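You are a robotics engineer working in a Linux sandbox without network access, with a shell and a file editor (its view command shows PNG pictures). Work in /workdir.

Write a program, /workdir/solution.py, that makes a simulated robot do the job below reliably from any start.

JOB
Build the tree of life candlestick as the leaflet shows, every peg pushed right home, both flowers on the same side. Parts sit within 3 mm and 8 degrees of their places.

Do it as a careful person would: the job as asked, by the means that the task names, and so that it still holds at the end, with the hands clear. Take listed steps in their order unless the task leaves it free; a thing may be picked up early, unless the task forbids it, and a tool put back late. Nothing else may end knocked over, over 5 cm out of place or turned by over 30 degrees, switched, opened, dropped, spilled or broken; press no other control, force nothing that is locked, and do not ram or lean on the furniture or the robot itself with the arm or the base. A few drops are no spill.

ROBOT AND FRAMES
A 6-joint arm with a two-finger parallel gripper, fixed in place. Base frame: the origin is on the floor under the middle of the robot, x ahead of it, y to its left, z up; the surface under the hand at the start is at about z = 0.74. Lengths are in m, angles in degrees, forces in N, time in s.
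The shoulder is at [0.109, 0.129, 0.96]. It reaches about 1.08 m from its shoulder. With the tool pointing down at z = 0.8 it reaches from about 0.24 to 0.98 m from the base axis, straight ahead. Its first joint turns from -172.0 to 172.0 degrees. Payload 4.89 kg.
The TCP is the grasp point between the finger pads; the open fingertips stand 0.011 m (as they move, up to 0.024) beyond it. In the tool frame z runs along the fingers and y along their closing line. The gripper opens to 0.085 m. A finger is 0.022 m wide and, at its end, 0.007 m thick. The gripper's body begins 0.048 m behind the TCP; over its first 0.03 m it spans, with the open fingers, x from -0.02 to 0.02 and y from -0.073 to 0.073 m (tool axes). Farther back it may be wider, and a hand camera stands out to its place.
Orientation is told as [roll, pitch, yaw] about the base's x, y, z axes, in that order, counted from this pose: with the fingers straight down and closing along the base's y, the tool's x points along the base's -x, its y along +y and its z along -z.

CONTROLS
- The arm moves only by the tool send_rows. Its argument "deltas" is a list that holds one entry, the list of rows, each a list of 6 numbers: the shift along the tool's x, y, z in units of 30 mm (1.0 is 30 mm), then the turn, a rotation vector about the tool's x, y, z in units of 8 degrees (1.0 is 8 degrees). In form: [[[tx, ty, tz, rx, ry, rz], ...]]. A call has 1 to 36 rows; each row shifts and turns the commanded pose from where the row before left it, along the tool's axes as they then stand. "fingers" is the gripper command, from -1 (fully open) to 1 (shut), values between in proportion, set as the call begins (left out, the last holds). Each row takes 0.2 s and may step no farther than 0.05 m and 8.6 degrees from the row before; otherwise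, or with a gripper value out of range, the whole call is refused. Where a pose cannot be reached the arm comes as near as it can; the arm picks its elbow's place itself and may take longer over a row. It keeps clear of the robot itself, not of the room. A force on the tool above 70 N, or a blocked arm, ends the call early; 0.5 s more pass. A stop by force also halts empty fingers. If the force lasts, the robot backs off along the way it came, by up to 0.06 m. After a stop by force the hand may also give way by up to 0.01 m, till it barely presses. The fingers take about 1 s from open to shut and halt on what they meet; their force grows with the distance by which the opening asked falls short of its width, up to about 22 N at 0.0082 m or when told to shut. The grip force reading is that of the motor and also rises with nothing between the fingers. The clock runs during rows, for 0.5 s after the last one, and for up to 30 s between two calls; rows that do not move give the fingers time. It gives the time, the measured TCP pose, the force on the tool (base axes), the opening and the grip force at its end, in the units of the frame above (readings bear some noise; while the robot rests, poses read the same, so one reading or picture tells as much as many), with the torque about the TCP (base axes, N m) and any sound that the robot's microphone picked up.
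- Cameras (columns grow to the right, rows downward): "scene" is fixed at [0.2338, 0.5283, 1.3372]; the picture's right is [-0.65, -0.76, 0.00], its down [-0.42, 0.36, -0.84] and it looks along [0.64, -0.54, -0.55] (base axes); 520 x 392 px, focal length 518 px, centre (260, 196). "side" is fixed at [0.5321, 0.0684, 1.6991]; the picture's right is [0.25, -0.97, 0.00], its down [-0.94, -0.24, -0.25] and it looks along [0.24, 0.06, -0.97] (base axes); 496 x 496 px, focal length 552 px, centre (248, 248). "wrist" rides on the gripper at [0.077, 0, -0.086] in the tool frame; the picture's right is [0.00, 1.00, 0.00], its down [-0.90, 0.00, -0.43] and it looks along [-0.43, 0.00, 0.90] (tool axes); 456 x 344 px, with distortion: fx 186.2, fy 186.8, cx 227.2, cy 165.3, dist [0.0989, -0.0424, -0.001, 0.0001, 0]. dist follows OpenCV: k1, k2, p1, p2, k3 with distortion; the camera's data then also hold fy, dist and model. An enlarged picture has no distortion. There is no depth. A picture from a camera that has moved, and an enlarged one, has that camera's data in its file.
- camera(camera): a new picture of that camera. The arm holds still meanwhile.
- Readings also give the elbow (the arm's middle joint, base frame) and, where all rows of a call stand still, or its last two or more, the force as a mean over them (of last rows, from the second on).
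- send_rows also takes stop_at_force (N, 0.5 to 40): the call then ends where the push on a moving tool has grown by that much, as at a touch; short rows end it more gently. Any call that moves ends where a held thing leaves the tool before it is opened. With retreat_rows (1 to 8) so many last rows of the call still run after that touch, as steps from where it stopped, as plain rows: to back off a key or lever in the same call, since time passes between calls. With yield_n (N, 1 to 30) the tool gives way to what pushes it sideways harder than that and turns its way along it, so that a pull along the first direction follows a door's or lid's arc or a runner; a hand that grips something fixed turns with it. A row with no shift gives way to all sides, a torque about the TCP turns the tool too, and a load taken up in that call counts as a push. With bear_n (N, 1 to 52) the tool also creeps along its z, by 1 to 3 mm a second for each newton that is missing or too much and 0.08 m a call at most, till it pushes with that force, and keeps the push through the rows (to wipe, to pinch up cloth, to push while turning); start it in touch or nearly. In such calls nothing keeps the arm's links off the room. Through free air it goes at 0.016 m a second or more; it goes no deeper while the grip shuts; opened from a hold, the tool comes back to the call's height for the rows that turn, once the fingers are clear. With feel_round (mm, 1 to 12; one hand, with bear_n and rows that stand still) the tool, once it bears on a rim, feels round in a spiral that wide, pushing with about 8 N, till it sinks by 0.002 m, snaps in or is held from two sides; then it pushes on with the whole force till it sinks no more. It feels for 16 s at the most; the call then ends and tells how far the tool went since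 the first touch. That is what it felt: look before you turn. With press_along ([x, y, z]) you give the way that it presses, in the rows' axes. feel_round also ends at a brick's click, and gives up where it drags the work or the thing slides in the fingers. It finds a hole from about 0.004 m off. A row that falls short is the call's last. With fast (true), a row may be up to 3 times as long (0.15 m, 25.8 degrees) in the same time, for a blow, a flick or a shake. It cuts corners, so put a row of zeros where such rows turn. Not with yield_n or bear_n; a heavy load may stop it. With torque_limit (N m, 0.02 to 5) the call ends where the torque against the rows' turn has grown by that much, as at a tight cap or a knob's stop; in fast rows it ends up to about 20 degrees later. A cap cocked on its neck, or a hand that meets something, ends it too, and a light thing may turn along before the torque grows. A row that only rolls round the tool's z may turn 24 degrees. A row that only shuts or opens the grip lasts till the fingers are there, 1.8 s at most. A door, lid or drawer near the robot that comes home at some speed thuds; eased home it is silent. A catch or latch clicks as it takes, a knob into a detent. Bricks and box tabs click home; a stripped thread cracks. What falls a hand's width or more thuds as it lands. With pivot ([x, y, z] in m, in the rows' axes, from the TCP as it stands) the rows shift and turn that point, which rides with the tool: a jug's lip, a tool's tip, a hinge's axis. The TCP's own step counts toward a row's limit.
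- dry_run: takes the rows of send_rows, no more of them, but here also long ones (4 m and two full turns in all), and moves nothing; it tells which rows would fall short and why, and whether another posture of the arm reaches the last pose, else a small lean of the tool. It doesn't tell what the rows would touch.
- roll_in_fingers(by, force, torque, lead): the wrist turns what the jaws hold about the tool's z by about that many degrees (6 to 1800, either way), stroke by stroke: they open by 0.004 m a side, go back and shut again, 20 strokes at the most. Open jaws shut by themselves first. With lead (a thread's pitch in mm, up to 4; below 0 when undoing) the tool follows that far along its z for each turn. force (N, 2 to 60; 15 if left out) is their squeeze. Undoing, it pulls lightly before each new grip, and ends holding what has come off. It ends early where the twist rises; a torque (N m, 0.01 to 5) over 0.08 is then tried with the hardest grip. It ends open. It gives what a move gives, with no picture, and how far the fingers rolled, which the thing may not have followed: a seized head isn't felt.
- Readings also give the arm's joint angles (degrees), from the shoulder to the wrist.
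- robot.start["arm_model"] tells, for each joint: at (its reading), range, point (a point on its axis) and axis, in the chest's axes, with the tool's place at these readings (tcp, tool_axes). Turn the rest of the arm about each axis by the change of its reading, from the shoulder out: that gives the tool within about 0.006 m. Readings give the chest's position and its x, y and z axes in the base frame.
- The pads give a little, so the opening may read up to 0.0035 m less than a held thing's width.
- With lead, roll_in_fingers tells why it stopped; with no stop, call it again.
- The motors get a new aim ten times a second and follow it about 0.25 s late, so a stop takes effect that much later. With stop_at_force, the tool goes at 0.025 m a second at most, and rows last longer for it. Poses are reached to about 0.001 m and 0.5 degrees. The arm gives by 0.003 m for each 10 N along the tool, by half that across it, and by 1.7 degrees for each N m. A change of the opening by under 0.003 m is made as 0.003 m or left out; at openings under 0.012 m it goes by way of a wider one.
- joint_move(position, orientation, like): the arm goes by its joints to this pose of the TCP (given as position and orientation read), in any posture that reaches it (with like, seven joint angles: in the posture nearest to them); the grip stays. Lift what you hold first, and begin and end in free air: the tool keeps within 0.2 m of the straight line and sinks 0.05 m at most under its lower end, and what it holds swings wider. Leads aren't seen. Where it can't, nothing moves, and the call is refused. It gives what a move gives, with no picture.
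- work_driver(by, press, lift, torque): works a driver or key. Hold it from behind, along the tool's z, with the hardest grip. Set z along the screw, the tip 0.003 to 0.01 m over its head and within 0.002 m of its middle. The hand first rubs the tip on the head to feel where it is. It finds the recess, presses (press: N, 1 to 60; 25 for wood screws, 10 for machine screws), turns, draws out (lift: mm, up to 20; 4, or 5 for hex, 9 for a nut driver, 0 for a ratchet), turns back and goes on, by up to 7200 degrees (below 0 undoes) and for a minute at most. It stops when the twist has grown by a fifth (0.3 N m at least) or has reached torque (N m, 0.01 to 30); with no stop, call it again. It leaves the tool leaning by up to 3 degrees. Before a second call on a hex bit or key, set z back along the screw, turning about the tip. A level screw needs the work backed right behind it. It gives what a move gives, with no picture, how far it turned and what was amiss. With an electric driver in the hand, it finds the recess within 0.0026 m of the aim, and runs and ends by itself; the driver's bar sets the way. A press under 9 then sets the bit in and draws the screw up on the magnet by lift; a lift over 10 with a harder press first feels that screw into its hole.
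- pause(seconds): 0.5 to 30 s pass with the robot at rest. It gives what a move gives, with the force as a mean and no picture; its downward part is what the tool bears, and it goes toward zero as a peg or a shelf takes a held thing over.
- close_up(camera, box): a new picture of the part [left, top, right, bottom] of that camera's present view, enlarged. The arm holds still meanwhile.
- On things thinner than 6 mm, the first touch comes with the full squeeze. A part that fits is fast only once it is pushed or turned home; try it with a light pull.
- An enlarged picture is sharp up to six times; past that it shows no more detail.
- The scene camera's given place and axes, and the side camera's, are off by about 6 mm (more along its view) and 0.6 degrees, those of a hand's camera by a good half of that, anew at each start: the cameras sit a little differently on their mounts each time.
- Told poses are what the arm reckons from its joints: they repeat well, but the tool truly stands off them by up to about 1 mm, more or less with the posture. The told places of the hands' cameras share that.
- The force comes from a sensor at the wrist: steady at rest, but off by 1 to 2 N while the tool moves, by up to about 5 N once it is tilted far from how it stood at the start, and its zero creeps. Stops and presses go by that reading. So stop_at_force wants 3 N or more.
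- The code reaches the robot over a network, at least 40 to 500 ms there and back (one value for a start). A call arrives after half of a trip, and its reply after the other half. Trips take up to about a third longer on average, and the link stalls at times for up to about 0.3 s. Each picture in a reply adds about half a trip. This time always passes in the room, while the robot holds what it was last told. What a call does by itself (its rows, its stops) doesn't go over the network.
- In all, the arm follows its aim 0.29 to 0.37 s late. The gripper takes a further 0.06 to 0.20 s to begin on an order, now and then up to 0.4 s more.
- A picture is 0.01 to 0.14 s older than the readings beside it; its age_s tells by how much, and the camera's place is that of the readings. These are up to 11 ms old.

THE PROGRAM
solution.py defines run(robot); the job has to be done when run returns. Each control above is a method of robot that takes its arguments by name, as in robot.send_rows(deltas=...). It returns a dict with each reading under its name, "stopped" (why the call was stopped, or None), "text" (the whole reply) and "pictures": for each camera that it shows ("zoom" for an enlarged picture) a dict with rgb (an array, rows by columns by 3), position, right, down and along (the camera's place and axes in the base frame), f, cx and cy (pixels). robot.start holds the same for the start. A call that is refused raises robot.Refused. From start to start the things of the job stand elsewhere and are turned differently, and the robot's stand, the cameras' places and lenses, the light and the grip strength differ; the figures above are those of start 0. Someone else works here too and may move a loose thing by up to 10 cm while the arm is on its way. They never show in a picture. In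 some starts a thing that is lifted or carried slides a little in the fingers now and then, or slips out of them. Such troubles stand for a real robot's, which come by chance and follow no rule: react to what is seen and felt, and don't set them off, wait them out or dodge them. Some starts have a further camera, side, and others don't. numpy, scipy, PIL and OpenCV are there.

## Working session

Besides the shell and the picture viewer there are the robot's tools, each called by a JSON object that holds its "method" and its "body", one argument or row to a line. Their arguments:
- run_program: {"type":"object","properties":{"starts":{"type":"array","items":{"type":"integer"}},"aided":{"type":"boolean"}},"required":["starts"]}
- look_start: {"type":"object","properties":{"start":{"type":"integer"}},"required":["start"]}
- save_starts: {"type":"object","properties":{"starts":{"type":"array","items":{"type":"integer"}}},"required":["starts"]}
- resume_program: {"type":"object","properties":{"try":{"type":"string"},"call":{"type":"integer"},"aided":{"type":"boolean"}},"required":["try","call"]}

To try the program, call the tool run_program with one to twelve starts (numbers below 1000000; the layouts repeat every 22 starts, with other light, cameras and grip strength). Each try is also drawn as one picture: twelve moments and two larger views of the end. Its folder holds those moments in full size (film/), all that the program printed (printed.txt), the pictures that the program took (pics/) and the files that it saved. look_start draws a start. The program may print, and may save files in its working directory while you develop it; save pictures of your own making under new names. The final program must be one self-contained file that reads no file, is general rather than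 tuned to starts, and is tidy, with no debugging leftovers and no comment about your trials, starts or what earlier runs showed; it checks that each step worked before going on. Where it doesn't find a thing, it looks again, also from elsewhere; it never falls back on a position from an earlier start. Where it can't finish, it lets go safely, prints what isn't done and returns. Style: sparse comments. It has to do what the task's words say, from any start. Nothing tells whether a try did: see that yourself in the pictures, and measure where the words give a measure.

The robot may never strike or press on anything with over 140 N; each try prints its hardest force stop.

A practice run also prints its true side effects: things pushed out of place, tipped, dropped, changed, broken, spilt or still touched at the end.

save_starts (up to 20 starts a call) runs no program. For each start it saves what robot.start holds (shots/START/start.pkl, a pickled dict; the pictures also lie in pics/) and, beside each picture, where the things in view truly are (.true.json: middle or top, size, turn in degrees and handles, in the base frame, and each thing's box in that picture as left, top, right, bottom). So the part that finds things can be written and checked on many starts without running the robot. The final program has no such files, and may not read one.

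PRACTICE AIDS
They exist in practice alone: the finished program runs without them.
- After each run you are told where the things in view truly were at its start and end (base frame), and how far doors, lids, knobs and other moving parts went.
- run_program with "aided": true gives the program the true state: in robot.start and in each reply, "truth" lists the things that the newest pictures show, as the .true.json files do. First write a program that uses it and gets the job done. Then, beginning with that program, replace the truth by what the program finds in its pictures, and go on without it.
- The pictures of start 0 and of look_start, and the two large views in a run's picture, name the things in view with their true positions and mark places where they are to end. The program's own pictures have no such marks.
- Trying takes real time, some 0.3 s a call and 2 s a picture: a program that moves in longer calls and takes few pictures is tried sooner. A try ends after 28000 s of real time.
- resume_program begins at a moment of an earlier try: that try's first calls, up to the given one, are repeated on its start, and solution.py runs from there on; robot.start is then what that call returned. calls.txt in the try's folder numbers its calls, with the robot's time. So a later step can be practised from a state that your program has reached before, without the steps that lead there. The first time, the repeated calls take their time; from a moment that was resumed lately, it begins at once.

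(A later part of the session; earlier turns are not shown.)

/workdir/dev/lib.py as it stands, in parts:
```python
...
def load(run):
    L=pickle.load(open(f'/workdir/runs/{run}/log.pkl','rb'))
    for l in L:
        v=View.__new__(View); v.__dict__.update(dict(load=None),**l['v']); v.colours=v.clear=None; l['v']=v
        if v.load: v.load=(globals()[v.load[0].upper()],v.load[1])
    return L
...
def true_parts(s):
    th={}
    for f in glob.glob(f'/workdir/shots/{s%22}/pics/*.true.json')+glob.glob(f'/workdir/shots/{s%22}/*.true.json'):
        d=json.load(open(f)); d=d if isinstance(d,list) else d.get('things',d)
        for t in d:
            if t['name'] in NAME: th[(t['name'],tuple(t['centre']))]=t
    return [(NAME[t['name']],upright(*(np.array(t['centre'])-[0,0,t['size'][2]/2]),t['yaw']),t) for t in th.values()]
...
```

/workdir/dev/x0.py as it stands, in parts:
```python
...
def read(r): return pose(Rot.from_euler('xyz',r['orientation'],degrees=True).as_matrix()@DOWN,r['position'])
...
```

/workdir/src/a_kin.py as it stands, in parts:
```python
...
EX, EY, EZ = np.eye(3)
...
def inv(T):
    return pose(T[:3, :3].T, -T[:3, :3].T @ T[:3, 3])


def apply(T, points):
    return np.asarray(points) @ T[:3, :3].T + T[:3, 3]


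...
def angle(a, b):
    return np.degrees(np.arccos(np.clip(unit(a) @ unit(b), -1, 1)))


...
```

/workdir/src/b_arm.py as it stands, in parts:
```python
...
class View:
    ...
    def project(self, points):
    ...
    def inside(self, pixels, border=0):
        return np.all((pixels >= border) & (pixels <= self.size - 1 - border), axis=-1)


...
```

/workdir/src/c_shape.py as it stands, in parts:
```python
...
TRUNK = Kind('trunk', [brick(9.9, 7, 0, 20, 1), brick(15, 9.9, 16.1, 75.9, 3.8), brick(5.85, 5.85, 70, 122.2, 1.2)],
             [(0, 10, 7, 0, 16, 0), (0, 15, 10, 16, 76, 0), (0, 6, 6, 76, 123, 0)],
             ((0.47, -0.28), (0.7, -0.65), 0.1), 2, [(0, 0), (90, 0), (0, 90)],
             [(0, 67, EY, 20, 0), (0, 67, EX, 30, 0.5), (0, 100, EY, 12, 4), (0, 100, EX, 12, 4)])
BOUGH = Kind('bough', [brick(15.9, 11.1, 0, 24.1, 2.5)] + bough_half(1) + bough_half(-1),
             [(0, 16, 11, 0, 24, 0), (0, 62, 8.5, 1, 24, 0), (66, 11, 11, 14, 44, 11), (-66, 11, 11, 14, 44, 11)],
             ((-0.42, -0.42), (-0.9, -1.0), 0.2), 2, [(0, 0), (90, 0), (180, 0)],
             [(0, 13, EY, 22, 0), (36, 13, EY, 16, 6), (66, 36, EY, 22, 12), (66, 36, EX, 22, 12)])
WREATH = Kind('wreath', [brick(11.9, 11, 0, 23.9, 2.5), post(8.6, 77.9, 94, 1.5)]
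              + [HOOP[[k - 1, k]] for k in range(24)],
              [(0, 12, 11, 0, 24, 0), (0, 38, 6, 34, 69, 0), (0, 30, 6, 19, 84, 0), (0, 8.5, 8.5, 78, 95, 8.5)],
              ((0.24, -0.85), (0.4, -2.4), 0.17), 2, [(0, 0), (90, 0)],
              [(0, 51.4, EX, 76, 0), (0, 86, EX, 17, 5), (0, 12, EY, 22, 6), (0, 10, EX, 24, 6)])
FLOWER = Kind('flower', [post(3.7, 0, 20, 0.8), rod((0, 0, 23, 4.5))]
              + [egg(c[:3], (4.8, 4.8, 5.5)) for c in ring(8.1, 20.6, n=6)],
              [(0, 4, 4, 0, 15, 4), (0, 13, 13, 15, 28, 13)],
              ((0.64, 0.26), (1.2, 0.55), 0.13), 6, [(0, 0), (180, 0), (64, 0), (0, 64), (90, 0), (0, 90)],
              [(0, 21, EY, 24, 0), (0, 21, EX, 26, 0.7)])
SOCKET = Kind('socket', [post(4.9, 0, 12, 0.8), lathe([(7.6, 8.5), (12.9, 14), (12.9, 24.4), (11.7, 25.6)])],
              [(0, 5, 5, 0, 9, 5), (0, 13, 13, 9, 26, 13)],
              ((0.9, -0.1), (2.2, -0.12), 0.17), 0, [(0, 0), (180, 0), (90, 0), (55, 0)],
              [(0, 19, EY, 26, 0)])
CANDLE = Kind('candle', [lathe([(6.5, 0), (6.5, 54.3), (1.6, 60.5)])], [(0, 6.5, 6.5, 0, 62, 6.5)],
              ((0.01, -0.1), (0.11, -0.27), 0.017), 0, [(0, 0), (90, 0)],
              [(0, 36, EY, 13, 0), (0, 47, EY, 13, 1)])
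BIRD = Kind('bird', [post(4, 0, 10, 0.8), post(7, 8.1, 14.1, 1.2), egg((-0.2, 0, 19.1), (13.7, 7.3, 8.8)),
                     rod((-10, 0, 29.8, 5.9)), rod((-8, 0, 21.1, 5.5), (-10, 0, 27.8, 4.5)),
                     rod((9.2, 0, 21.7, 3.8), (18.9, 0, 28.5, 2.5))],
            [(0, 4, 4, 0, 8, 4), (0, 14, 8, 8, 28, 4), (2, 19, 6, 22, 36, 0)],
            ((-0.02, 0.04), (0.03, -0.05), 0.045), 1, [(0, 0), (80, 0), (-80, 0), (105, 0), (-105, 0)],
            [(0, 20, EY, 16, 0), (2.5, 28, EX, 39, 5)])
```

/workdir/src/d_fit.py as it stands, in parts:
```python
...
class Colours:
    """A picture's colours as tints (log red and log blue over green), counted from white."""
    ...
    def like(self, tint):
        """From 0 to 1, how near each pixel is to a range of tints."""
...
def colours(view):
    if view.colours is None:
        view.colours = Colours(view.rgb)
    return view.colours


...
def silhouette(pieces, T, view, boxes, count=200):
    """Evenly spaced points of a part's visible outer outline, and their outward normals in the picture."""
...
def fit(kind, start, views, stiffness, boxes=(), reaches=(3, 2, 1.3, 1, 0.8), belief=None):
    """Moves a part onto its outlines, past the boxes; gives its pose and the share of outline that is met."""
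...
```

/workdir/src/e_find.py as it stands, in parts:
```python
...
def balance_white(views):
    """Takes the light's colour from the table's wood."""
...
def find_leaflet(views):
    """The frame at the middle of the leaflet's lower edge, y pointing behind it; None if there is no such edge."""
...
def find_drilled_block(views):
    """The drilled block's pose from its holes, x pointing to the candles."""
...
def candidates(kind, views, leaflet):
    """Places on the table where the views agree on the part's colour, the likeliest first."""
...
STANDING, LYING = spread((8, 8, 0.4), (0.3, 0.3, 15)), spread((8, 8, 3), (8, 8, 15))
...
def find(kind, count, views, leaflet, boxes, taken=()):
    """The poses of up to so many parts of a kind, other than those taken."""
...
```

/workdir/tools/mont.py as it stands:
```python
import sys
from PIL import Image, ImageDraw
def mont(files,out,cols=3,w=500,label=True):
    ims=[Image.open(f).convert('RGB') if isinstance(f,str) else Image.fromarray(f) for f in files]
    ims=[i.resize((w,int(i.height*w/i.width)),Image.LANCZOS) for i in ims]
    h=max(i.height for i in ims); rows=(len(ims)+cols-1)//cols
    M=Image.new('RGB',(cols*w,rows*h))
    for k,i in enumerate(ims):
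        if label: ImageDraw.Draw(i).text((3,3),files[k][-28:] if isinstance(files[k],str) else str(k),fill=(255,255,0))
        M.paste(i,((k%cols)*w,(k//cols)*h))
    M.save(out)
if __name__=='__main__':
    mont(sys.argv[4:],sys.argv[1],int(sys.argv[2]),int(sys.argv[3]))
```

{"method": "run_program", "body": {
  "starts": [0,1,2,3,4,5,6,7,9,10]
}}

```text
start 0: the program ran to its end; ended at 53 s after 41 calls; force stops 0; side effects: none; picture: runs/015_start0/film.png
truly, at the start (base frame, m): candlestick foot middle [0.895, 0.129, 0.755], turned -50.0 degrees; clay trunk middle [0.518, 0.148, 0.802], turned 68.0 degrees; clay bough middle [0.656, 0.247, 0.784], turned 49.0 degrees; clay wreath middle [0.727, 0.24, 0.809], turned 49.0 degrees; clay bird middle [0.712, 0.066, 0.758], turned -152.0 degrees; candle socket middle [0.74, -0.085, 0.753], turned -97.0 degrees; candle middle [0.98, 0.063, 0.78], turned -40.0 degrees; clay flower middle [0.85, 0.045, 0.754], turned -134.0 degrees; candle socket middle [0.765, -0.014, 0.753], turned 61.0 degrees; candle middle [1.02, 0.03, 0.78], turned -40.0 degrees; clay flower middle [0.786, -0.127, 0.754], turned 58.0 degrees; pegged painting block middle [0.678, 0.227, 0.756], turned -41.0 degrees
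truly, at the end (base frame, m): candlestick foot middle [0.895, 0.129, 0.755], turned -50.0 degrees; clay trunk middle [0.518, 0.148, 0.802], turned 68.0 degrees; clay bough middle [0.656, 0.247, 0.784], turned 49.0 degrees; clay wreath middle [0.727, 0.24, 0.809], turned 49.0 degrees; clay bird middle [0.712, 0.066, 0.758], turned -152.0 degrees; candle socket middle [0.74, -0.085, 0.753], turned -97.0 degrees; candle middle [0.98, 0.063, 0.78], turned -40.0 degrees; clay flower middle [0.85, 0.045, 0.754], turned -134.0 degrees; candle socket middle [0.765, -0.014, 0.753], turned 61.0 degrees; candle middle [1.02, 0.03, 0.78], turned -40.0 degrees; clay flower middle [0.786, -0.127, 0.754], turned 58.0 degrees; drilled painting block middle [0.954, -0.009, 0.749], turned -40.0 degrees; pegged painting block middle [0.678, 0.227, 0.756], turned -41.0 degrees; candlestick leaflet middle [1.009, 0.319, 0.873], turned -52.0 degrees; clay ash dish middle [0.552, 0.332, 0.748], turned -45.0 degrees; incense packet middle [0.477, 0.258, 0.749], turned 41.0 degrees
cal [ 0.8724 -0.933   7.1295] [-0.1216 -0.1493 -0.3042] [895.5 129.2 740.2] z[0. 0.] yaw 130.3 0.13011492063321864 [12, 12, 7, 12, 9, 12]

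start 1: the program ran to its end; ended at 58 s after 41 calls; force stops 0; side effects: none; picture: runs/015_start1/film.png
truly, at the start (base frame, m): candlestick foot middle [0.803, 0.136, 0.755], turned -110.0 degrees; clay trunk middle [0.71, -0.033, 0.802], turned -30.0 degrees; clay bough middle [0.564, 0.189, 0.784], turned 69.0 degrees; clay wreath middle [0.633, 0.208, 0.809], turned 69.0 degrees; clay bird middle [0.691, 0.098, 0.758], turned 178.0 degrees; candle socket middle [0.663, 0.039, 0.753], turned -144.0 degrees; candle middle [0.96, 0.079, 0.78], turned -33.0 degrees; clay flower middle [0.799, -0.087, 0.754], turned -89.0 degrees; candle socket middle [0.608, -0.06, 0.753], turned 75.0 degrees; candle middle [1.004, 0.051, 0.78], turned -33.0 degrees; clay flower middle [0.704, -0.154, 0.754], turned 54.0 degrees; incense packet middle [0.442, 0.223, 0.749], turned 41.0 degrees; clay ash dish middle [0.516, 0.297, 0.748], turned -45.0 degrees; brown mailer right inner wall middle [0.392, 0.322, 0.741], turned to 0.0 degrees (shut 90.0, open 0.0); brown mailer right wall top middle [0.368, 0.347, 0.741], turned to 0.0 degrees (shut 90.0, open 0.0); brown mailer right outer wall middle [0.343, 0.371, 0.741], turned to -0.0 degrees (shut 90.0, open 0.0)
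truly, at the end (base frame, m): candlestick foot middle [0.803, 0.136, 0.755], turned -110.0 degrees; clay trunk middle [0.71, -0.033, 0.802], turned -30.0 degrees; clay bough middle [0.564, 0.189, 0.784], turned 69.0 degrees; clay wreath middle [0.633, 0.208, 0.809], turned 69.0 degrees; clay bird middle [0.691, 0.098, 0.758], turned 178.0 degrees; candle socket middle [0.663, 0.039, 0.753], turned -144.0 degrees; candle middle [0.96, 0.079, 0.78], turned -33.0 degrees; clay flower middle [0.799, -0.087, 0.754], turned -89.0 degrees; candle socket middle [0.608, -0.06, 0.753], turned 75.0 degrees; candle middle [1.004, 0.051, 0.78], turned -33.0 degrees; clay flower middle [0.704, -0.154, 0.754], turned 54.0 degrees; pegged painting block middle [0.592, 0.178, 0.756], turned -21.0 degrees; candlestick leaflet middle [0.973, 0.287, 0.873], turned -45.0 degrees; drilled painting block middle [0.943, 0.005, 0.749], turned -33.0 degrees; clay ash dish middle [0.516, 0.297, 0.748], turned -45.0 degrees; incense packet middle [0.442, 0.223, 0.749], turned 41.0 degrees
truly, parts that move: brown mailer right inner wall turns from 90 (shut) to 0 (open) degrees: 0 at the start, 0 to 0 on the way, 0 at the end; brown mailer right wall top turns from 90 (shut) to 0 (open) degrees: 0 at the start, 0 to 0 on the way, 0 at the end; brown mailer right outer wall turns from 90 (shut) to 0 (open) degrees: -0 at the start, -0 to -0 on the way, -0 at the end
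cal [-0.5303 -0.9498 -0.5186] [ 0.1009 -0.0155 -0.1976] [803.7 134.9 740.5] z[0. 0.] yaw 69.7 0.1476446862620002 [12, 12, 7, 12, 9, 12]

start 2: the program ran to its end; ended at 41 s after 42 calls; force stops 0; side effects: none; picture: runs/015_start2/film.png
truly, at the start (base frame, m): candlestick foot middle [0.731, 0.02, 0.755], turned -69.0 degrees; clay trunk middle [0.679, -0.172, 0.802], turned 20.0 degrees; clay bough middle [0.578, 0.112, 0.784], turned 46.0 degrees; clay wreath middle [0.649, 0.102, 0.809], turned 46.0 degrees; clay bird middle [1.004, -0.082, 0.758], turned -131.0 degrees; candle socket middle [0.744, -0.244, 0.753], turned 151.0 degrees; candle middle [0.909, -0.065, 0.78], turned -45.0 degrees; clay flower middle [0.874, -0.027, 0.754], turned 169.0 degrees; candle socket middle [0.622, -0.088, 0.753], turned 11.0 degrees; candle middle [0.946, -0.102, 0.78], turned -45.0 degrees; clay flower middle [0.93, -0.222, 0.754], turned 145.0 degrees; clay ash dish middle [0.516, 0.226, 0.748], turned -45.0 degrees; brown mailer right inner wall middle [0.392, 0.252, 0.741], turned to 0.0 degrees (shut 90.0, open 0.0); incense packet middle [0.442, 0.152, 0.749], turned 41.0 degrees; brown mailer right wall top middle [0.368, 0.276, 0.741], turned to 0.0 degrees (shut 90.0, open 0.0); brown mailer right outer wall middle [0.343, 0.301, 0.741], turned to -0.0 degrees (shut 90.0, open 0.0)
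truly, at the end (base frame, m): candlestick foot middle [0.731, 0.02, 0.755], turned -69.0 degrees; clay trunk middle [0.679, -0.172, 0.802], turned 20.0 degrees; clay bough middle [0.578, 0.112, 0.784], turned 46.0 degrees; clay wreath middle [0.649, 0.102, 0.809], turned 46.0 degrees; clay bird middle [1.004, -0.082, 0.758], turned -131.0 degrees; candle socket middle [0.744, -0.244, 0.753], turned 151.0 degrees; candle middle [0.909, -0.065, 0.78], turned -45.0 degrees; clay flower middle [0.874, -0.027, 0.754], turned 169.0 degrees; candle socket middle [0.622, -0.088, 0.753], turned 11.0 degrees; candle middle [0.946, -0.102, 0.78], turned -45.0 degrees; clay flower middle [0.93, -0.222, 0.754], turned 145.0 degrees; pegged painting block middle [0.6, 0.091, 0.756], turned -44.0 degrees; drilled painting block middle [0.877, -0.134, 0.749], turned -45.0 degrees; clay ash dish middle [0.516, 0.226, 0.748], turned -45.0 degrees; incense packet middle [0.442, 0.152, 0.749], turned 41.0 degrees; candlestick leaflet middle [0.981, 0.195, 0.873], turned -38.0 degrees
truly, parts that move: brown mailer right inner wall turns from 90 (shut) to 0 (open) degrees: 0 at the start, 0 to 0 on the way, 0 at the end; brown mailer right wall top turns from 90 (shut) to 0 (open) degrees: 0 at the start, 0 to 0 on the way, 0 at the end; brown mailer right outer wall turns from 90 (shut) to 0 (open) degrees: -0 at the start, -0 to -0 on the way, -0 at the end
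cal [-4.8489 -0.7088  1.9445] [0.2689 0.1005 0.1495] [731.9  19.8 740.8] z[0. 0.] yaw 111.1 0.1797372718723671 [12, 12, 7, 12, 8, 12]

start 3: the program ran to its end; ended at 43 s after 42 calls; force stops 0; side effects: none; picture: runs/015_start3/film.png
truly, at the start (base frame, m): candlestick foot middle [0.707, 0.097, 0.755], turned 106.0 degrees; clay trunk middle [0.581, 0.319, 0.802], turned 60.0 degrees; clay bough middle [0.584, 0.227, 0.784], turned 42.0 degrees; clay wreath middle [0.654, 0.213, 0.809], turned 42.0 degrees; clay bird middle [0.698, -0.109, 0.758], turned 28.0 degrees; candle socket middle [0.751, 0.206, 0.753], turned 28.0 degrees; candle middle [0.874, 0.041, 0.78], turned -45.0 degrees; clay flower middle [0.822, 0.056, 0.754], turned -141.0 degrees; candle socket middle [0.603, -0.053, 0.753], turned 167.0 degrees; candle middle [0.911, 0.004, 0.78], turned -45.0 degrees; clay flower middle [0.812, -0.164, 0.754], turned -108.0 degrees; pegged painting block middle [0.604, 0.205, 0.756], turned -48.0 degrees; clay ash dish middle [0.481, 0.332, 0.748], turned -45.0 degrees; incense packet middle [0.407, 0.258, 0.749], turned 41.0 degrees; brown mailer right inner wall middle [0.356, 0.358, 0.741], turned to 0.0 degrees (shut 90.0, open 0.0); brown mailer right wall top middle [0.332, 0.382, 0.741], turned to 0.0 degrees (shut 90.0, open 0.0)
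truly, at the end (base frame, m): candlestick foot middle [0.707, 0.097, 0.755], turned 106.0 degrees; clay trunk middle [0.581, 0.319, 0.802], turned 60.0 degrees; clay bough middle [0.584, 0.227, 0.784], turned 42.0 degrees; clay wreath middle [0.654, 0.213, 0.809], turned 42.0 degrees; clay bird middle [0.698, -0.109, 0.758], turned 28.0 degrees; candle socket middle [0.751, 0.206, 0.753], turned 28.0 degrees; candle middle [0.874, 0.041, 0.78], turned -45.0 degrees; clay flower middle [0.822, 0.056, 0.754], turned -141.0 degrees; candle socket middle [0.603, -0.053, 0.753], turned 167.0 degrees; candle middle [0.911, 0.004, 0.78], turned -45.0 degrees; clay flower middle [0.812, -0.164, 0.754], turned -108.0 degrees; pegged painting block middle [0.604, 0.205, 0.756], turned -48.0 degrees; drilled painting block middle [0.841, -0.028, 0.749], turned -45.0 degrees; candlestick leaflet middle [0.895, 0.304, 0.873], turned -55.0 degrees; clay ash dish middle [0.481, 0.332, 0.748], turned -45.0 degrees; incense packet middle [0.407, 0.258, 0.749], turned 41.0 degrees
truly, parts that move: brown mailer right inner wall turns from 90 (shut) to 0 (open) degrees: 0 at the start, 0 to 0 on the way, 0 at the end; brown mailer right wall top turns from 90 (shut) to 0 (open) degrees: 0 at the start, 0 to 0 on the way, 0 at the end
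cal [0.273  2.073  1.1474] [ 0.2151 -0.1212 -0.0273] [706.   98.  740.3] z[0. 0.] yaw 105.7 0.13665174791220341 [12, 12, 7, 12, 9, 12]

start 4: the program ran to its end; ended at 56 s after 42 calls; force stops 0; side effects: none; picture: runs/015_start4/film.png
truly, at the start (base frame, m): candlestick foot middle [0.803, 0.099, 0.755], turned -76.0 degrees; clay trunk middle [0.7, 0.149, 0.802], turned 119.0 degrees; clay bough middle [0.64, 0.278, 0.784], turned 37.0 degrees; clay wreath middle [0.709, 0.256, 0.809], turned 37.0 degrees; clay bird middle [0.948, -0.102, 0.758], turned -93.0 degrees; candle socket middle [1.003, 0.115, 0.753], turned -98.0 degrees; candle middle [0.945, 0.041, 0.78], turned -45.0 degrees; clay flower middle [0.796, -0.121, 0.754], turned -138.0 degrees; candle socket middle [0.927, 0.175, 0.753], turned 114.0 degrees; candle middle [0.981, 0.004, 0.78], turned -45.0 degrees; clay flower middle [0.916, -0.15, 0.753], turned -176.0 degrees; incense packet middle [0.477, 0.258, 0.749], turned 41.0 degrees; brown mailer right inner wall middle [0.427, 0.358, 0.741], turned to 0.0 degrees (shut 90.0, open 0.0); brown mailer right front ear middle [0.311, 0.355, 0.741], turned to -0.0 degrees (shut 90.0, open 0.0); brown mailer right wall top middle [0.403, 0.382, 0.741], turned to 0.0 degrees (shut 90.0, open 0.0); brown mailer right outer wall middle [0.378, 0.407, 0.741], turned to -0.0 degrees (shut 90.0, open 0.0)
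truly, at the end (base frame, m): candlestick foot middle [0.803, 0.099, 0.755], turned -76.0 degrees; clay trunk middle [0.7, 0.149, 0.802], turned 119.0 degrees; clay bough middle [0.64, 0.278, 0.784], turned 37.0 degrees; clay wreath middle [0.709, 0.256, 0.809], turned 37.0 degrees; clay bird middle [0.948, -0.102, 0.758], turned -93.0 degrees; candle socket middle [1.003, 0.115, 0.753], turned -98.0 degrees; candle middle [0.945, 0.041, 0.78], turned -45.0 degrees; clay flower middle [0.796, -0.121, 0.754], turned -138.0 degrees; candle socket middle [0.927, 0.175, 0.753], turned 114.0 degrees; candle middle [0.981, 0.004, 0.78], turned -45.0 degrees; clay flower middle [0.916, -0.15, 0.753], turned -176.0 degrees; pegged painting block middle [0.658, 0.254, 0.756], turned -53.0 degrees; drilled painting block middle [0.912, -0.028, 0.749], turned -45.0 degrees; clay ash dish middle [0.552, 0.332, 0.748], turned -45.0 degrees; incense packet middle [0.477, 0.258, 0.749], turned 41.0 degrees; candlestick leaflet middle [0.971, 0.389, 0.873], turned -49.0 degrees
truly, parts that move: brown mailer right inner wall turns from 90 (shut) to 0 (open) degrees: 0 at the start, 0 to 0 on the way, 0 at the end; brown mailer right front ear turns from 90 (shut) to 0 (open) degrees: -0 at the start, -0 to -0 on the way, -0 at the end; brown mailer right wall top turns from 90 (shut) to 0 (open) degrees: 0 at the start, 0 to 0 on the way, 0 at the end; brown mailer right outer wall turns from 90 (shut) to 0 (open) degrees: -0 at the start, -0 to -0 on the way, -0 at the end
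cal [-6.9208  0.6137 -1.0951] [-0.2241 -0.3909 -0.1462] [802.   99.5 740.3] z[0. 0.] yaw 104.1 0.16367668869273705 [12, 12, 7, 12, 9, 12]

start 5: the program ran to its end; ended at 40 s after 42 calls; force stops 0; side effects: none; picture: runs/015_start5/film.png
truly, at the start (base frame, m): candlestick foot middle [0.774, 0.203, 0.755], turned -140.0 degrees; clay trunk middle [0.586, 0.348, 0.802], turned -52.0 degrees; clay bough middle [0.567, 0.139, 0.784], turned 61.0 degrees; clay wreath middle [0.638, 0.148, 0.809], turned 61.0 degrees; clay bird middle [0.826, -0.132, 0.758], turned 145.0 degrees; candle socket middle [0.905, 0.109, 0.753], turned 107.0 degrees; candle middle [0.773, 0.008, 0.78], turned -38.0 degrees; clay flower middle [0.692, -0.025, 0.749], turned -136.0 degrees; candle socket middle [0.72, 0.087, 0.753], turned -21.0 degrees; candle middle [0.814, -0.024, 0.78], turned -38.0 degrees; clay flower middle [0.757, -0.098, 0.763], turned -38.0 degrees; clay ash dish middle [0.516, 0.297, 0.748], turned -45.0 degrees; brown mailer right back ear middle [0.394, 0.439, 0.741], turned to 0.0 degrees (shut 90.0, open 0.0); brown mailer right inner wall middle [0.392, 0.322, 0.741], turned to 0.0 degrees (shut 90.0, open 0.0); brown mailer right wall top middle [0.368, 0.347, 0.741], turned to 0.0 degrees (shut 90.0, open 0.0); brown mailer right lid wing middle [0.449, 0.505, 0.741], turned to 0.0 degrees (shut 90.0, open 0.0)
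truly, at the end (base frame, m): candlestick foot middle [0.774, 0.203, 0.755], turned -140.0 degrees; clay trunk middle [0.586, 0.348, 0.802], turned -52.0 degrees; clay bough middle [0.567, 0.139, 0.784], turned 61.0 degrees; clay wreath middle [0.638, 0.148, 0.809], turned 61.0 degrees; clay bird middle [0.826, -0.132, 0.758], turned 145.0 degrees; candle socket middle [0.905, 0.109, 0.753], turned 107.0 degrees; candle middle [0.773, 0.008, 0.78], turned -38.0 degrees; clay flower middle [0.692, -0.025, 0.749], turned -136.0 degrees; candle socket middle [0.72, 0.087, 0.753], turned -21.0 degrees; candle middle [0.814, -0.024, 0.78], turned -38.0 degrees; clay flower middle [0.757, -0.098, 0.763], turned -38.0 degrees; pegged painting block middle [0.593, 0.125, 0.756], turned -29.0 degrees; candlestick leaflet middle [0.974, 0.31, 0.873], turned -44.0 degrees; clay ash dish middle [0.516, 0.297, 0.748], turned -45.0 degrees; drilled painting block middle [0.75, -0.065, 0.749], turned -38.0 degrees; incense packet middle [0.442, 0.223, 0.749], turned 41.0 degrees
truly, parts that move: brown mailer right back ear turns from 90 (shut) to 0 (open) degrees: 0 at the start, 0 to 0 on the way, 0 at the end; brown mailer right inner wall turns from 90 (shut) to 0 (open) degrees: 0 at the start, 0 to 0 on the way, 0 at the end; brown mailer right wall top turns from 90 (shut) to 0 (open) degrees: 0 at the start, 0 to 0 on the way, 0 at the end; brown mailer right lid wing turns from 90 (shut) to 0 (open) degrees: 0 at the start, 0 to 0 on the way, 0 at the end
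cal [-3.1112  1.5013  0.2262] [-0.0038  0.143   0.195 ] [774.7 202.3 740.6] z[0. 0.] yaw 40.1 0.15128802325725277 [12, 12, 6, 12, 9, 12]

start 6: the program ran to its end; ended at 43 s after 42 calls; force stops 0; side effects: none; picture: runs/015_start6/film.png
truly, at the start (base frame, m): candlestick foot middle [0.753, -0.061, 0.755], turned -48.0 degrees; clay trunk middle [0.5, -0.025, 0.802], turned -164.0 degrees; clay bough middle [0.671, 0.142, 0.784], turned 33.0 degrees; clay wreath middle [0.738, 0.116, 0.809], turned 33.0 degrees; clay bird middle [0.98, -0.132, 0.758], turned -96.0 degrees; candle socket middle [0.891, -0.032, 0.753], turned -25.0 degrees; candle middle [0.874, -0.1, 0.78], turned -45.0 degrees; clay flower middle [0.808, -0.167, 0.763], turned -45.0 degrees; candle socket middle [0.852, 0.001, 0.753], turned -171.0 degrees; candle middle [0.911, -0.137, 0.78], turned -45.0 degrees; clay flower middle [0.721, -0.262, 0.754], turned -147.0 degrees; clay ash dish middle [0.481, 0.191, 0.748], turned -45.0 degrees; incense packet middle [0.407, 0.117, 0.749], turned 41.0 degrees; brown mailer right inner wall middle [0.356, 0.216, 0.741], turned to 0.0 degrees (shut 90.0, open 0.0); pegged painting block middle [0.688, 0.117, 0.756], turned -57.0 degrees; brown mailer right wall top middle [0.332, 0.241, 0.741], turned to 0.0 degrees (shut 90.0, open 0.0)
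truly, at the end (base frame, m): candlestick foot middle [0.753, -0.061, 0.755], turned -48.0 degrees; clay trunk middle [0.5, -0.025, 0.802], turned -164.0 degrees; clay bough middle [0.671, 0.142, 0.784], turned 33.0 degrees; clay wreath middle [0.738, 0.116, 0.809], turned 33.0 degrees; clay bird middle [0.98, -0.132, 0.758], turned -96.0 degrees; candle socket middle [0.891, -0.032, 0.753], turned -25.0 degrees; candle middle [0.874, -0.1, 0.78], turned -45.0 degrees; clay flower middle [0.808, -0.167, 0.763], turned -45.0 degrees; candle socket middle [0.852, 0.001, 0.753], turned -171.0 degrees; candle middle [0.911, -0.137, 0.78], turned -45.0 degrees; clay flower middle [0.721, -0.262, 0.754], turned -147.0 degrees; pegged painting block middle [0.688, 0.117, 0.756], turned -57.0 degrees; drilled painting block middle [0.841, -0.17, 0.749], turned -45.0 degrees; candlestick leaflet middle [0.977, 0.19, 0.873], turned -45.0 degrees; clay ash dish middle [0.481, 0.191, 0.748], turned -45.0 degrees; incense packet middle [0.407, 0.117, 0.749], turned 41.0 degrees
truly, parts that move: brown mailer right inner wall turns from 90 (shut) to 0 (open) degrees: 0 at the start, 0 to 0 on the way, 0 at the end; brown mailer right wall top turns from 90 (shut) to 0 (open) degrees: 0 at the start, 0 to 0 on the way, 0 at the end
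cal [-1.9592  1.8446 -3.8809] [-0.2006  0.0768 -0.0137] [753.  -59.3 740.3] z[0. 0.] yaw 132.4 0.1165317642093403 [12, 12, 7, 12, 9, 12]

start 7: the program ran to its end; ended at 52 s after 42 calls; force stops 0; side effects: none; picture: runs/015_start7/film.png
truly, at the start (base frame, m): candlestick foot middle [0.729, 0.112, 0.755], turned 53.0 degrees; clay trunk middle [0.629, 0.036, 0.802], turned -80.0 degrees; clay bough middle [0.547, 0.194, 0.784], turned 34.0 degrees; clay wreath middle [0.614, 0.17, 0.809], turned 34.0 degrees; clay bird middle [0.624, -0.062, 0.758], turned -98.0 degrees; candle socket middle [0.812, 0.061, 0.753], turned 151.0 degrees; candle middle [0.803, -0.03, 0.78], turned -45.0 degrees; clay flower middle [0.654, -0.234, 0.749], turned 161.0 degrees; candle socket middle [0.678, -0.014, 0.753], turned -133.0 degrees; candle middle [0.84, -0.066, 0.78], turned -45.0 degrees; clay flower middle [0.709, -0.222, 0.754], turned 144.0 degrees; drilled painting block middle [0.771, -0.099, 0.749], turned -45.0 degrees; pegged painting block middle [0.563, 0.169, 0.756], turned -56.0 degrees; incense packet middle [0.336, 0.187, 0.749], turned 41.0 degrees
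truly, at the end (base frame, m): candlestick foot middle [0.729, 0.112, 0.755], turned 53.0 degrees; clay trunk middle [0.629, 0.036, 0.802], turned -80.0 degrees; clay bough middle [0.547, 0.194, 0.784], turned 34.0 degrees; clay wreath middle [0.614, 0.17, 0.809], turned 34.0 degrees; clay bird middle [0.624, -0.062, 0.758], turned -98.0 degrees; candle socket middle [0.812, 0.061, 0.753], turned 151.0 degrees; candle middle [0.803, -0.03, 0.78], turned -45.0 degrees; clay flower middle [0.654, -0.234, 0.749], turned 161.0 degrees; candle socket middle [0.678, -0.014, 0.753], turned -133.0 degrees; candle middle [0.84, -0.066, 0.78], turned -45.0 degrees; clay flower middle [0.709, -0.222, 0.754], turned 144.0 degrees; pegged painting block middle [0.563, 0.169, 0.756], turned -56.0 degrees; candlestick leaflet middle [0.824, 0.32, 0.873], turned -46.0 degrees; drilled painting block middle [0.771, -0.099, 0.749], turned -45.0 degrees; clay ash dish middle [0.41, 0.262, 0.748], turned -45.0 degrees; incense packet middle [0.336, 0.187, 0.749], turned 41.0 degrees
cal [0.266  1.2042 0.6373] [ 0.2434 -0.0779  0.3195] [728.8 112.1 741.5] z[0. 0.] yaw 52.5 0.12786178790765745 [12, 12, 7, 12, 9, 12]

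start 9: the program ran to its end; ended at 56 s after 42 calls; force stops 0; side effects: none; picture: runs/015_start9/film.png
truly, at the start (base frame, m): candlestick foot middle [0.726, 0.12, 0.755], turned -90.0 degrees; clay trunk middle [0.847, 0.219, 0.802], turned -180.0 degrees; clay bough middle [0.627, 0.318, 0.784], turned 68.0 degrees; clay wreath middle [0.696, 0.336, 0.809], turned 68.0 degrees; clay bird middle [0.935, 0.26, 0.758], turned -21.0 degrees; candle socket middle [0.951, 0.192, 0.753], turned -154.0 degrees; candle middle [0.945, 0.112, 0.78], turned -45.0 degrees; clay flower middle [0.782, -0.02, 0.754], turned -80.0 degrees; candle socket middle [1.049, 0.156, 0.753], turned -40.0 degrees; candle middle [0.981, 0.075, 0.78], turned -45.0 degrees; clay flower middle [0.832, -0.128, 0.754], turned 88.0 degrees
truly, at the end (base frame, m): candlestick foot middle [0.726, 0.12, 0.755], turned -90.0 degrees; clay trunk middle [0.847, 0.219, 0.802], turned -180.0 degrees; clay bough middle [0.627, 0.318, 0.784], turned 68.0 degrees; clay wreath middle [0.696, 0.336, 0.809], turned 68.0 degrees; clay bird middle [0.935, 0.26, 0.758], turned -21.0 degrees; candle socket middle [0.951, 0.192, 0.753], turned -154.0 degrees; candle middle [0.945, 0.112, 0.78], turned -45.0 degrees; clay flower middle [0.782, -0.02, 0.754], turned -80.0 degrees; candle socket middle [1.049, 0.156, 0.753], turned -40.0 degrees; candle middle [0.981, 0.075, 0.78], turned -45.0 degrees; clay flower middle [0.832, -0.128, 0.754], turned 88.0 degrees; pegged painting block middle [0.654, 0.307, 0.756], turned -22.0 degrees; drilled painting block middle [0.912, 0.042, 0.749], turned -45.0 degrees; incense packet middle [0.477, 0.329, 0.749], turned 41.0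 degrees; clay ash dish middle [0.552, 0.403, 0.748], turned -45.0 degrees; brown mailer right inner wall middle [0.427, 0.428, 0.741], turned to 0.0 degrees (shut 90.0, open 0.0)
truly, parts that move: brown mailer right inner wall turns from 90 (shut) to 0 (open) degrees: 0 at the start, 0 to 0 on the way, 0 at the end
cal [ 3.5762  1.8303 -8.0445] [ 0.1123 -0.0787  0.0886] [726.4 119.2 740.5] z[0. 0.] yaw 90.3 0.12417450654737301 [12, 12, 7, 12, 9, 12]

start 10: the program ran to its end; ended at 42 s after 42 calls; force stops 0; side effects: none; picture: runs/015_start10/film.png
truly, at the start (base frame, m): candlestick foot middle [0.743, -0.07, 0.755], turned -38.0 degrees; clay trunk middle [0.614, -0.082, 0.802], turned 99.0 degrees; clay bough middle [0.541, 0.086, 0.784], turned 70.0 degrees; clay wreath middle [0.61, 0.106, 0.809], turned 70.0 degrees; clay bird middle [0.977, -0.081, 0.758], turned 97.0 degrees; candle socket middle [0.657, -0.125, 0.753], turned -7.0 degrees; candle middle [0.877, -0.097, 0.78], turned -40.0 degrees; clay flower middle [0.817, -0.169, 0.763], turned -40.0 degrees; candle socket middle [0.842, 0.023, 0.753], turned 132.0 degrees; candle middle [0.917, -0.13, 0.78], turned -40.0 degrees; clay flower middle [0.73, -0.289, 0.754], turned 170.0 degrees; pegged painting block middle [0.569, 0.076, 0.756], turned -20.0 degrees; incense packet middle [0.407, 0.117, 0.749], turned 41.0 degrees
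truly, at the end (base frame, m): candlestick foot middle [0.743, -0.07, 0.755], turned -38.0 degrees; clay trunk middle [0.614, -0.082, 0.802], turned 99.0 degrees; clay bough middle [0.541, 0.086, 0.784], turned 70.0 degrees; clay wreath middle [0.61, 0.106, 0.809], turned 70.0 degrees; clay bird middle [0.977, -0.081, 0.758], turned 97.0 degrees; candle socket middle [0.657, -0.125, 0.753], turned -7.0 degrees; candle middle [0.877, -0.097, 0.78], turned -40.0 degrees; clay flower middle [0.817, -0.169, 0.763], turned -40.0 degrees; candle socket middle [0.842, 0.023, 0.753], turned 132.0 degrees; candle middle [0.917, -0.13, 0.78], turned -40.0 degrees; clay flower middle [0.73, -0.289, 0.754], turned 170.0 degrees; drilled painting block middle [0.851, -0.168, 0.749], turned -40.0 degrees; pegged painting block middle [0.569, 0.076, 0.756], turned -20.0 degrees; candlestick leaflet middle [0.95, 0.195, 0.873], turned -48.0 degrees; clay ash dish middle [0.481, 0.191, 0.748], turned -45.0 degrees; incense packet middle [0.407, 0.117, 0.749], turned 41.0 degrees
cal [-0.7879 -1.3618  0.9952] [ 0.1926 -0.0605  0.1767] [742.7 -69.3 740.1] z[0. 0.] yaw 141.7 0.13289499407809252 [12, 12, 7, 12, 9, 12]
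```

```bash
cd /workdir && cat > dev/t_parts.py <<'E'
exec(open('/workdir/dev/lib.py').read())
def mid(k,T): return apply(T,k.middle)
for s in map(int,sys.argv[1:]):
    L=load(f'015_start{s}'); V=[l['v'] for l in L if l['tag']=='pan']; me=inv(L[-1]['v'].told)@L[-1]['v'].camera
    for v in V: v.camera=v.told@me
    balance_white(V); lf=find_leaflet(V); tp=true_parts(s); db=find_drilled_block(V); bad=[]; t=time.time(); errs=[]
    for kind,n in ((TRUNK,1),(BOUGH,1),(WREATH,1),(FLOWER,2),(SOCKET,2),(BIRD,1),(CANDLE,2)):
        found=find(kind,n,V,lf,[])
        for k,T,th in tp:
            if k is kind:
                if not found: bad.append(k.name+' MISSING'); continue
                F=min(found,key=lambda F:np.linalg.norm(mid(k,F)-th['centre'])); e=(mid(k,F)-th['centre'])*1e3; errs.append(np.linalg.norm(e))
                if errs[-1]>3.5 or abs(angle(F[:3,2],EZ)-th['tilt'])>8: bad.append(f"{k.name} {e.round()} tilt {angle(F[:3,2],EZ):.0f}/{th['tilt']} met {fit(k,F,V,STANDING,[],(.8,))[1]:.2f} true {fit(k,T,V,STANDING,[],(2,1,.8,.8))[1]:.2f}")
    print(s,db is not None,f'{time.time()-t:.0f}s med {np.median(errs):.1f}',bad,flush=True)
E
python3 dev/t_parts.py 0 1 2 3 4 > /tmp/a.txt & python3 dev/t_parts.py 5 6 7 9 10 > /tmp/b.txt; wait; cat /tmp/a.txt /tmp/b.txt
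```

```text
0 True 8s med 1.2 ['socket [-0.  0. 11.] tilt 180/0 met 0.95 true 1.00']
1 True 9s med 1.8 ['socket [ 1. -1. 10.] tilt 180/0 met 0.97 true 0.96', 'socket [ 0.  1. 10.] tilt 171/0 met 0.98 true 0.92']
2 True 10s med 1.4 ['candle [ 39. -37.   1.] tilt 2/0 met 0.77 true 0.65']
3 True 10s med 1.3 []
4 True 9s med 1.5 ['bird [-472.  356.    0.] tilt 0/0 met 0.56 true 0.78']
5 True 7s med 1.3 []
6 True 10s med 1.6 ['bird [-565.  253.    3.] tilt 11/0 met 0.60 true 0.74']
7 True 8s med 0.9 ['flower [ 2. 12.  6.] tilt 116/64 met 0.81 true 0.31']
9 True 10s med 1.2 ['socket [ 5. -2.  2.] tilt 51/0 met 0.97 true 1.00', 'bird [-453.   82.   -7.] tilt 5/0 met 0.61 true 0.77', 'candle [-4. -2.  6.] tilt 7/0 met 0.61 true 0.54', 'candle [-1. -0.  5.] tilt 5/0 met 0.65 true 0.56']
10 True 11s med 1.1 ['bird [-568.  198.   12.] tilt 5/0 met 0.59 true 0.87']
```

```bash
cd /workdir && cat > dev/t_bird.py <<'E'
exec(open('/workdir/dev/lib.py').read())
ims=[]
for s in map(int,sys.argv[2:]):
    L=load(f'015_start{s}'); V=[l['v'] for l in L if l['tag']=='pan']; me=inv(L[-1]['v'].told)@L[-1]['v'].camera
    for v in V: v.camera=v.told@me
    balance_white(V); lf=find_leaflet(V); K=globals()[sys.argv[1]]; T=[T for k,T,t in true_parts(s) if k is K][0]
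    c=candidates(K,V,lf); d=np.linalg.norm((c-T[:3,3])[:,:2],axis=1); print(s,len(c),'rank',d.argmin(),d.min().round(3),Colours.white)
    T,met=fit(K,T,V,STANDING,[],(2,1,.8,.8))
    for v in V:
        p=v.project(apply(T,K.middle)).astype(int); r=int(K.radius*1.25*v.f[0]/np.linalg.norm(v.eye-T[:3,3]))
        if not v.inside(p,r): continue
        im=v.rgb[p[1]-r:p[1]+r,p[0]-r:p[0]+r]; lk=(colours(v).like(K.tint)[p[1]-r:p[1]+r,p[0]-r:p[0]+r]*255).astype(np.uint8)
        im=cv2.resize(im,(160,160),interpolation=cv2.INTER_CUBIC); lk=cv2.resize(np.dstack([lk]*3),(160,160))
        P,N=silhouette(K.pieces,T,v,[])
        for q in (v.project(P)-p+r+.5)*80/r if len(P) else []: cv2.circle(lk,tuple(q.astype(int).tolist()),1,(255,0,0),-1)
        ims.append(np.hstack([im,lk]))
mont(ims,'view/a.png',4,320)
E
python3 dev/t_bird.py BIRD 0 4 6 9 10 2
```

```text
0 16 rank 5 0.003 [ 0.0844 -0.0815]
4 18 rank 9 0.079 [ 0.0682 -0.1234]
6 18 rank 6 0.113 [ 0.0885 -0.1516]
9 17 rank 8 0.001 [ 0.0865 -0.1236]
10 22 rank 6 0.003 [ 0.1053 -0.2033]
2 17 rank 4 0.003 [ 0.1147 -0.187 ]
```

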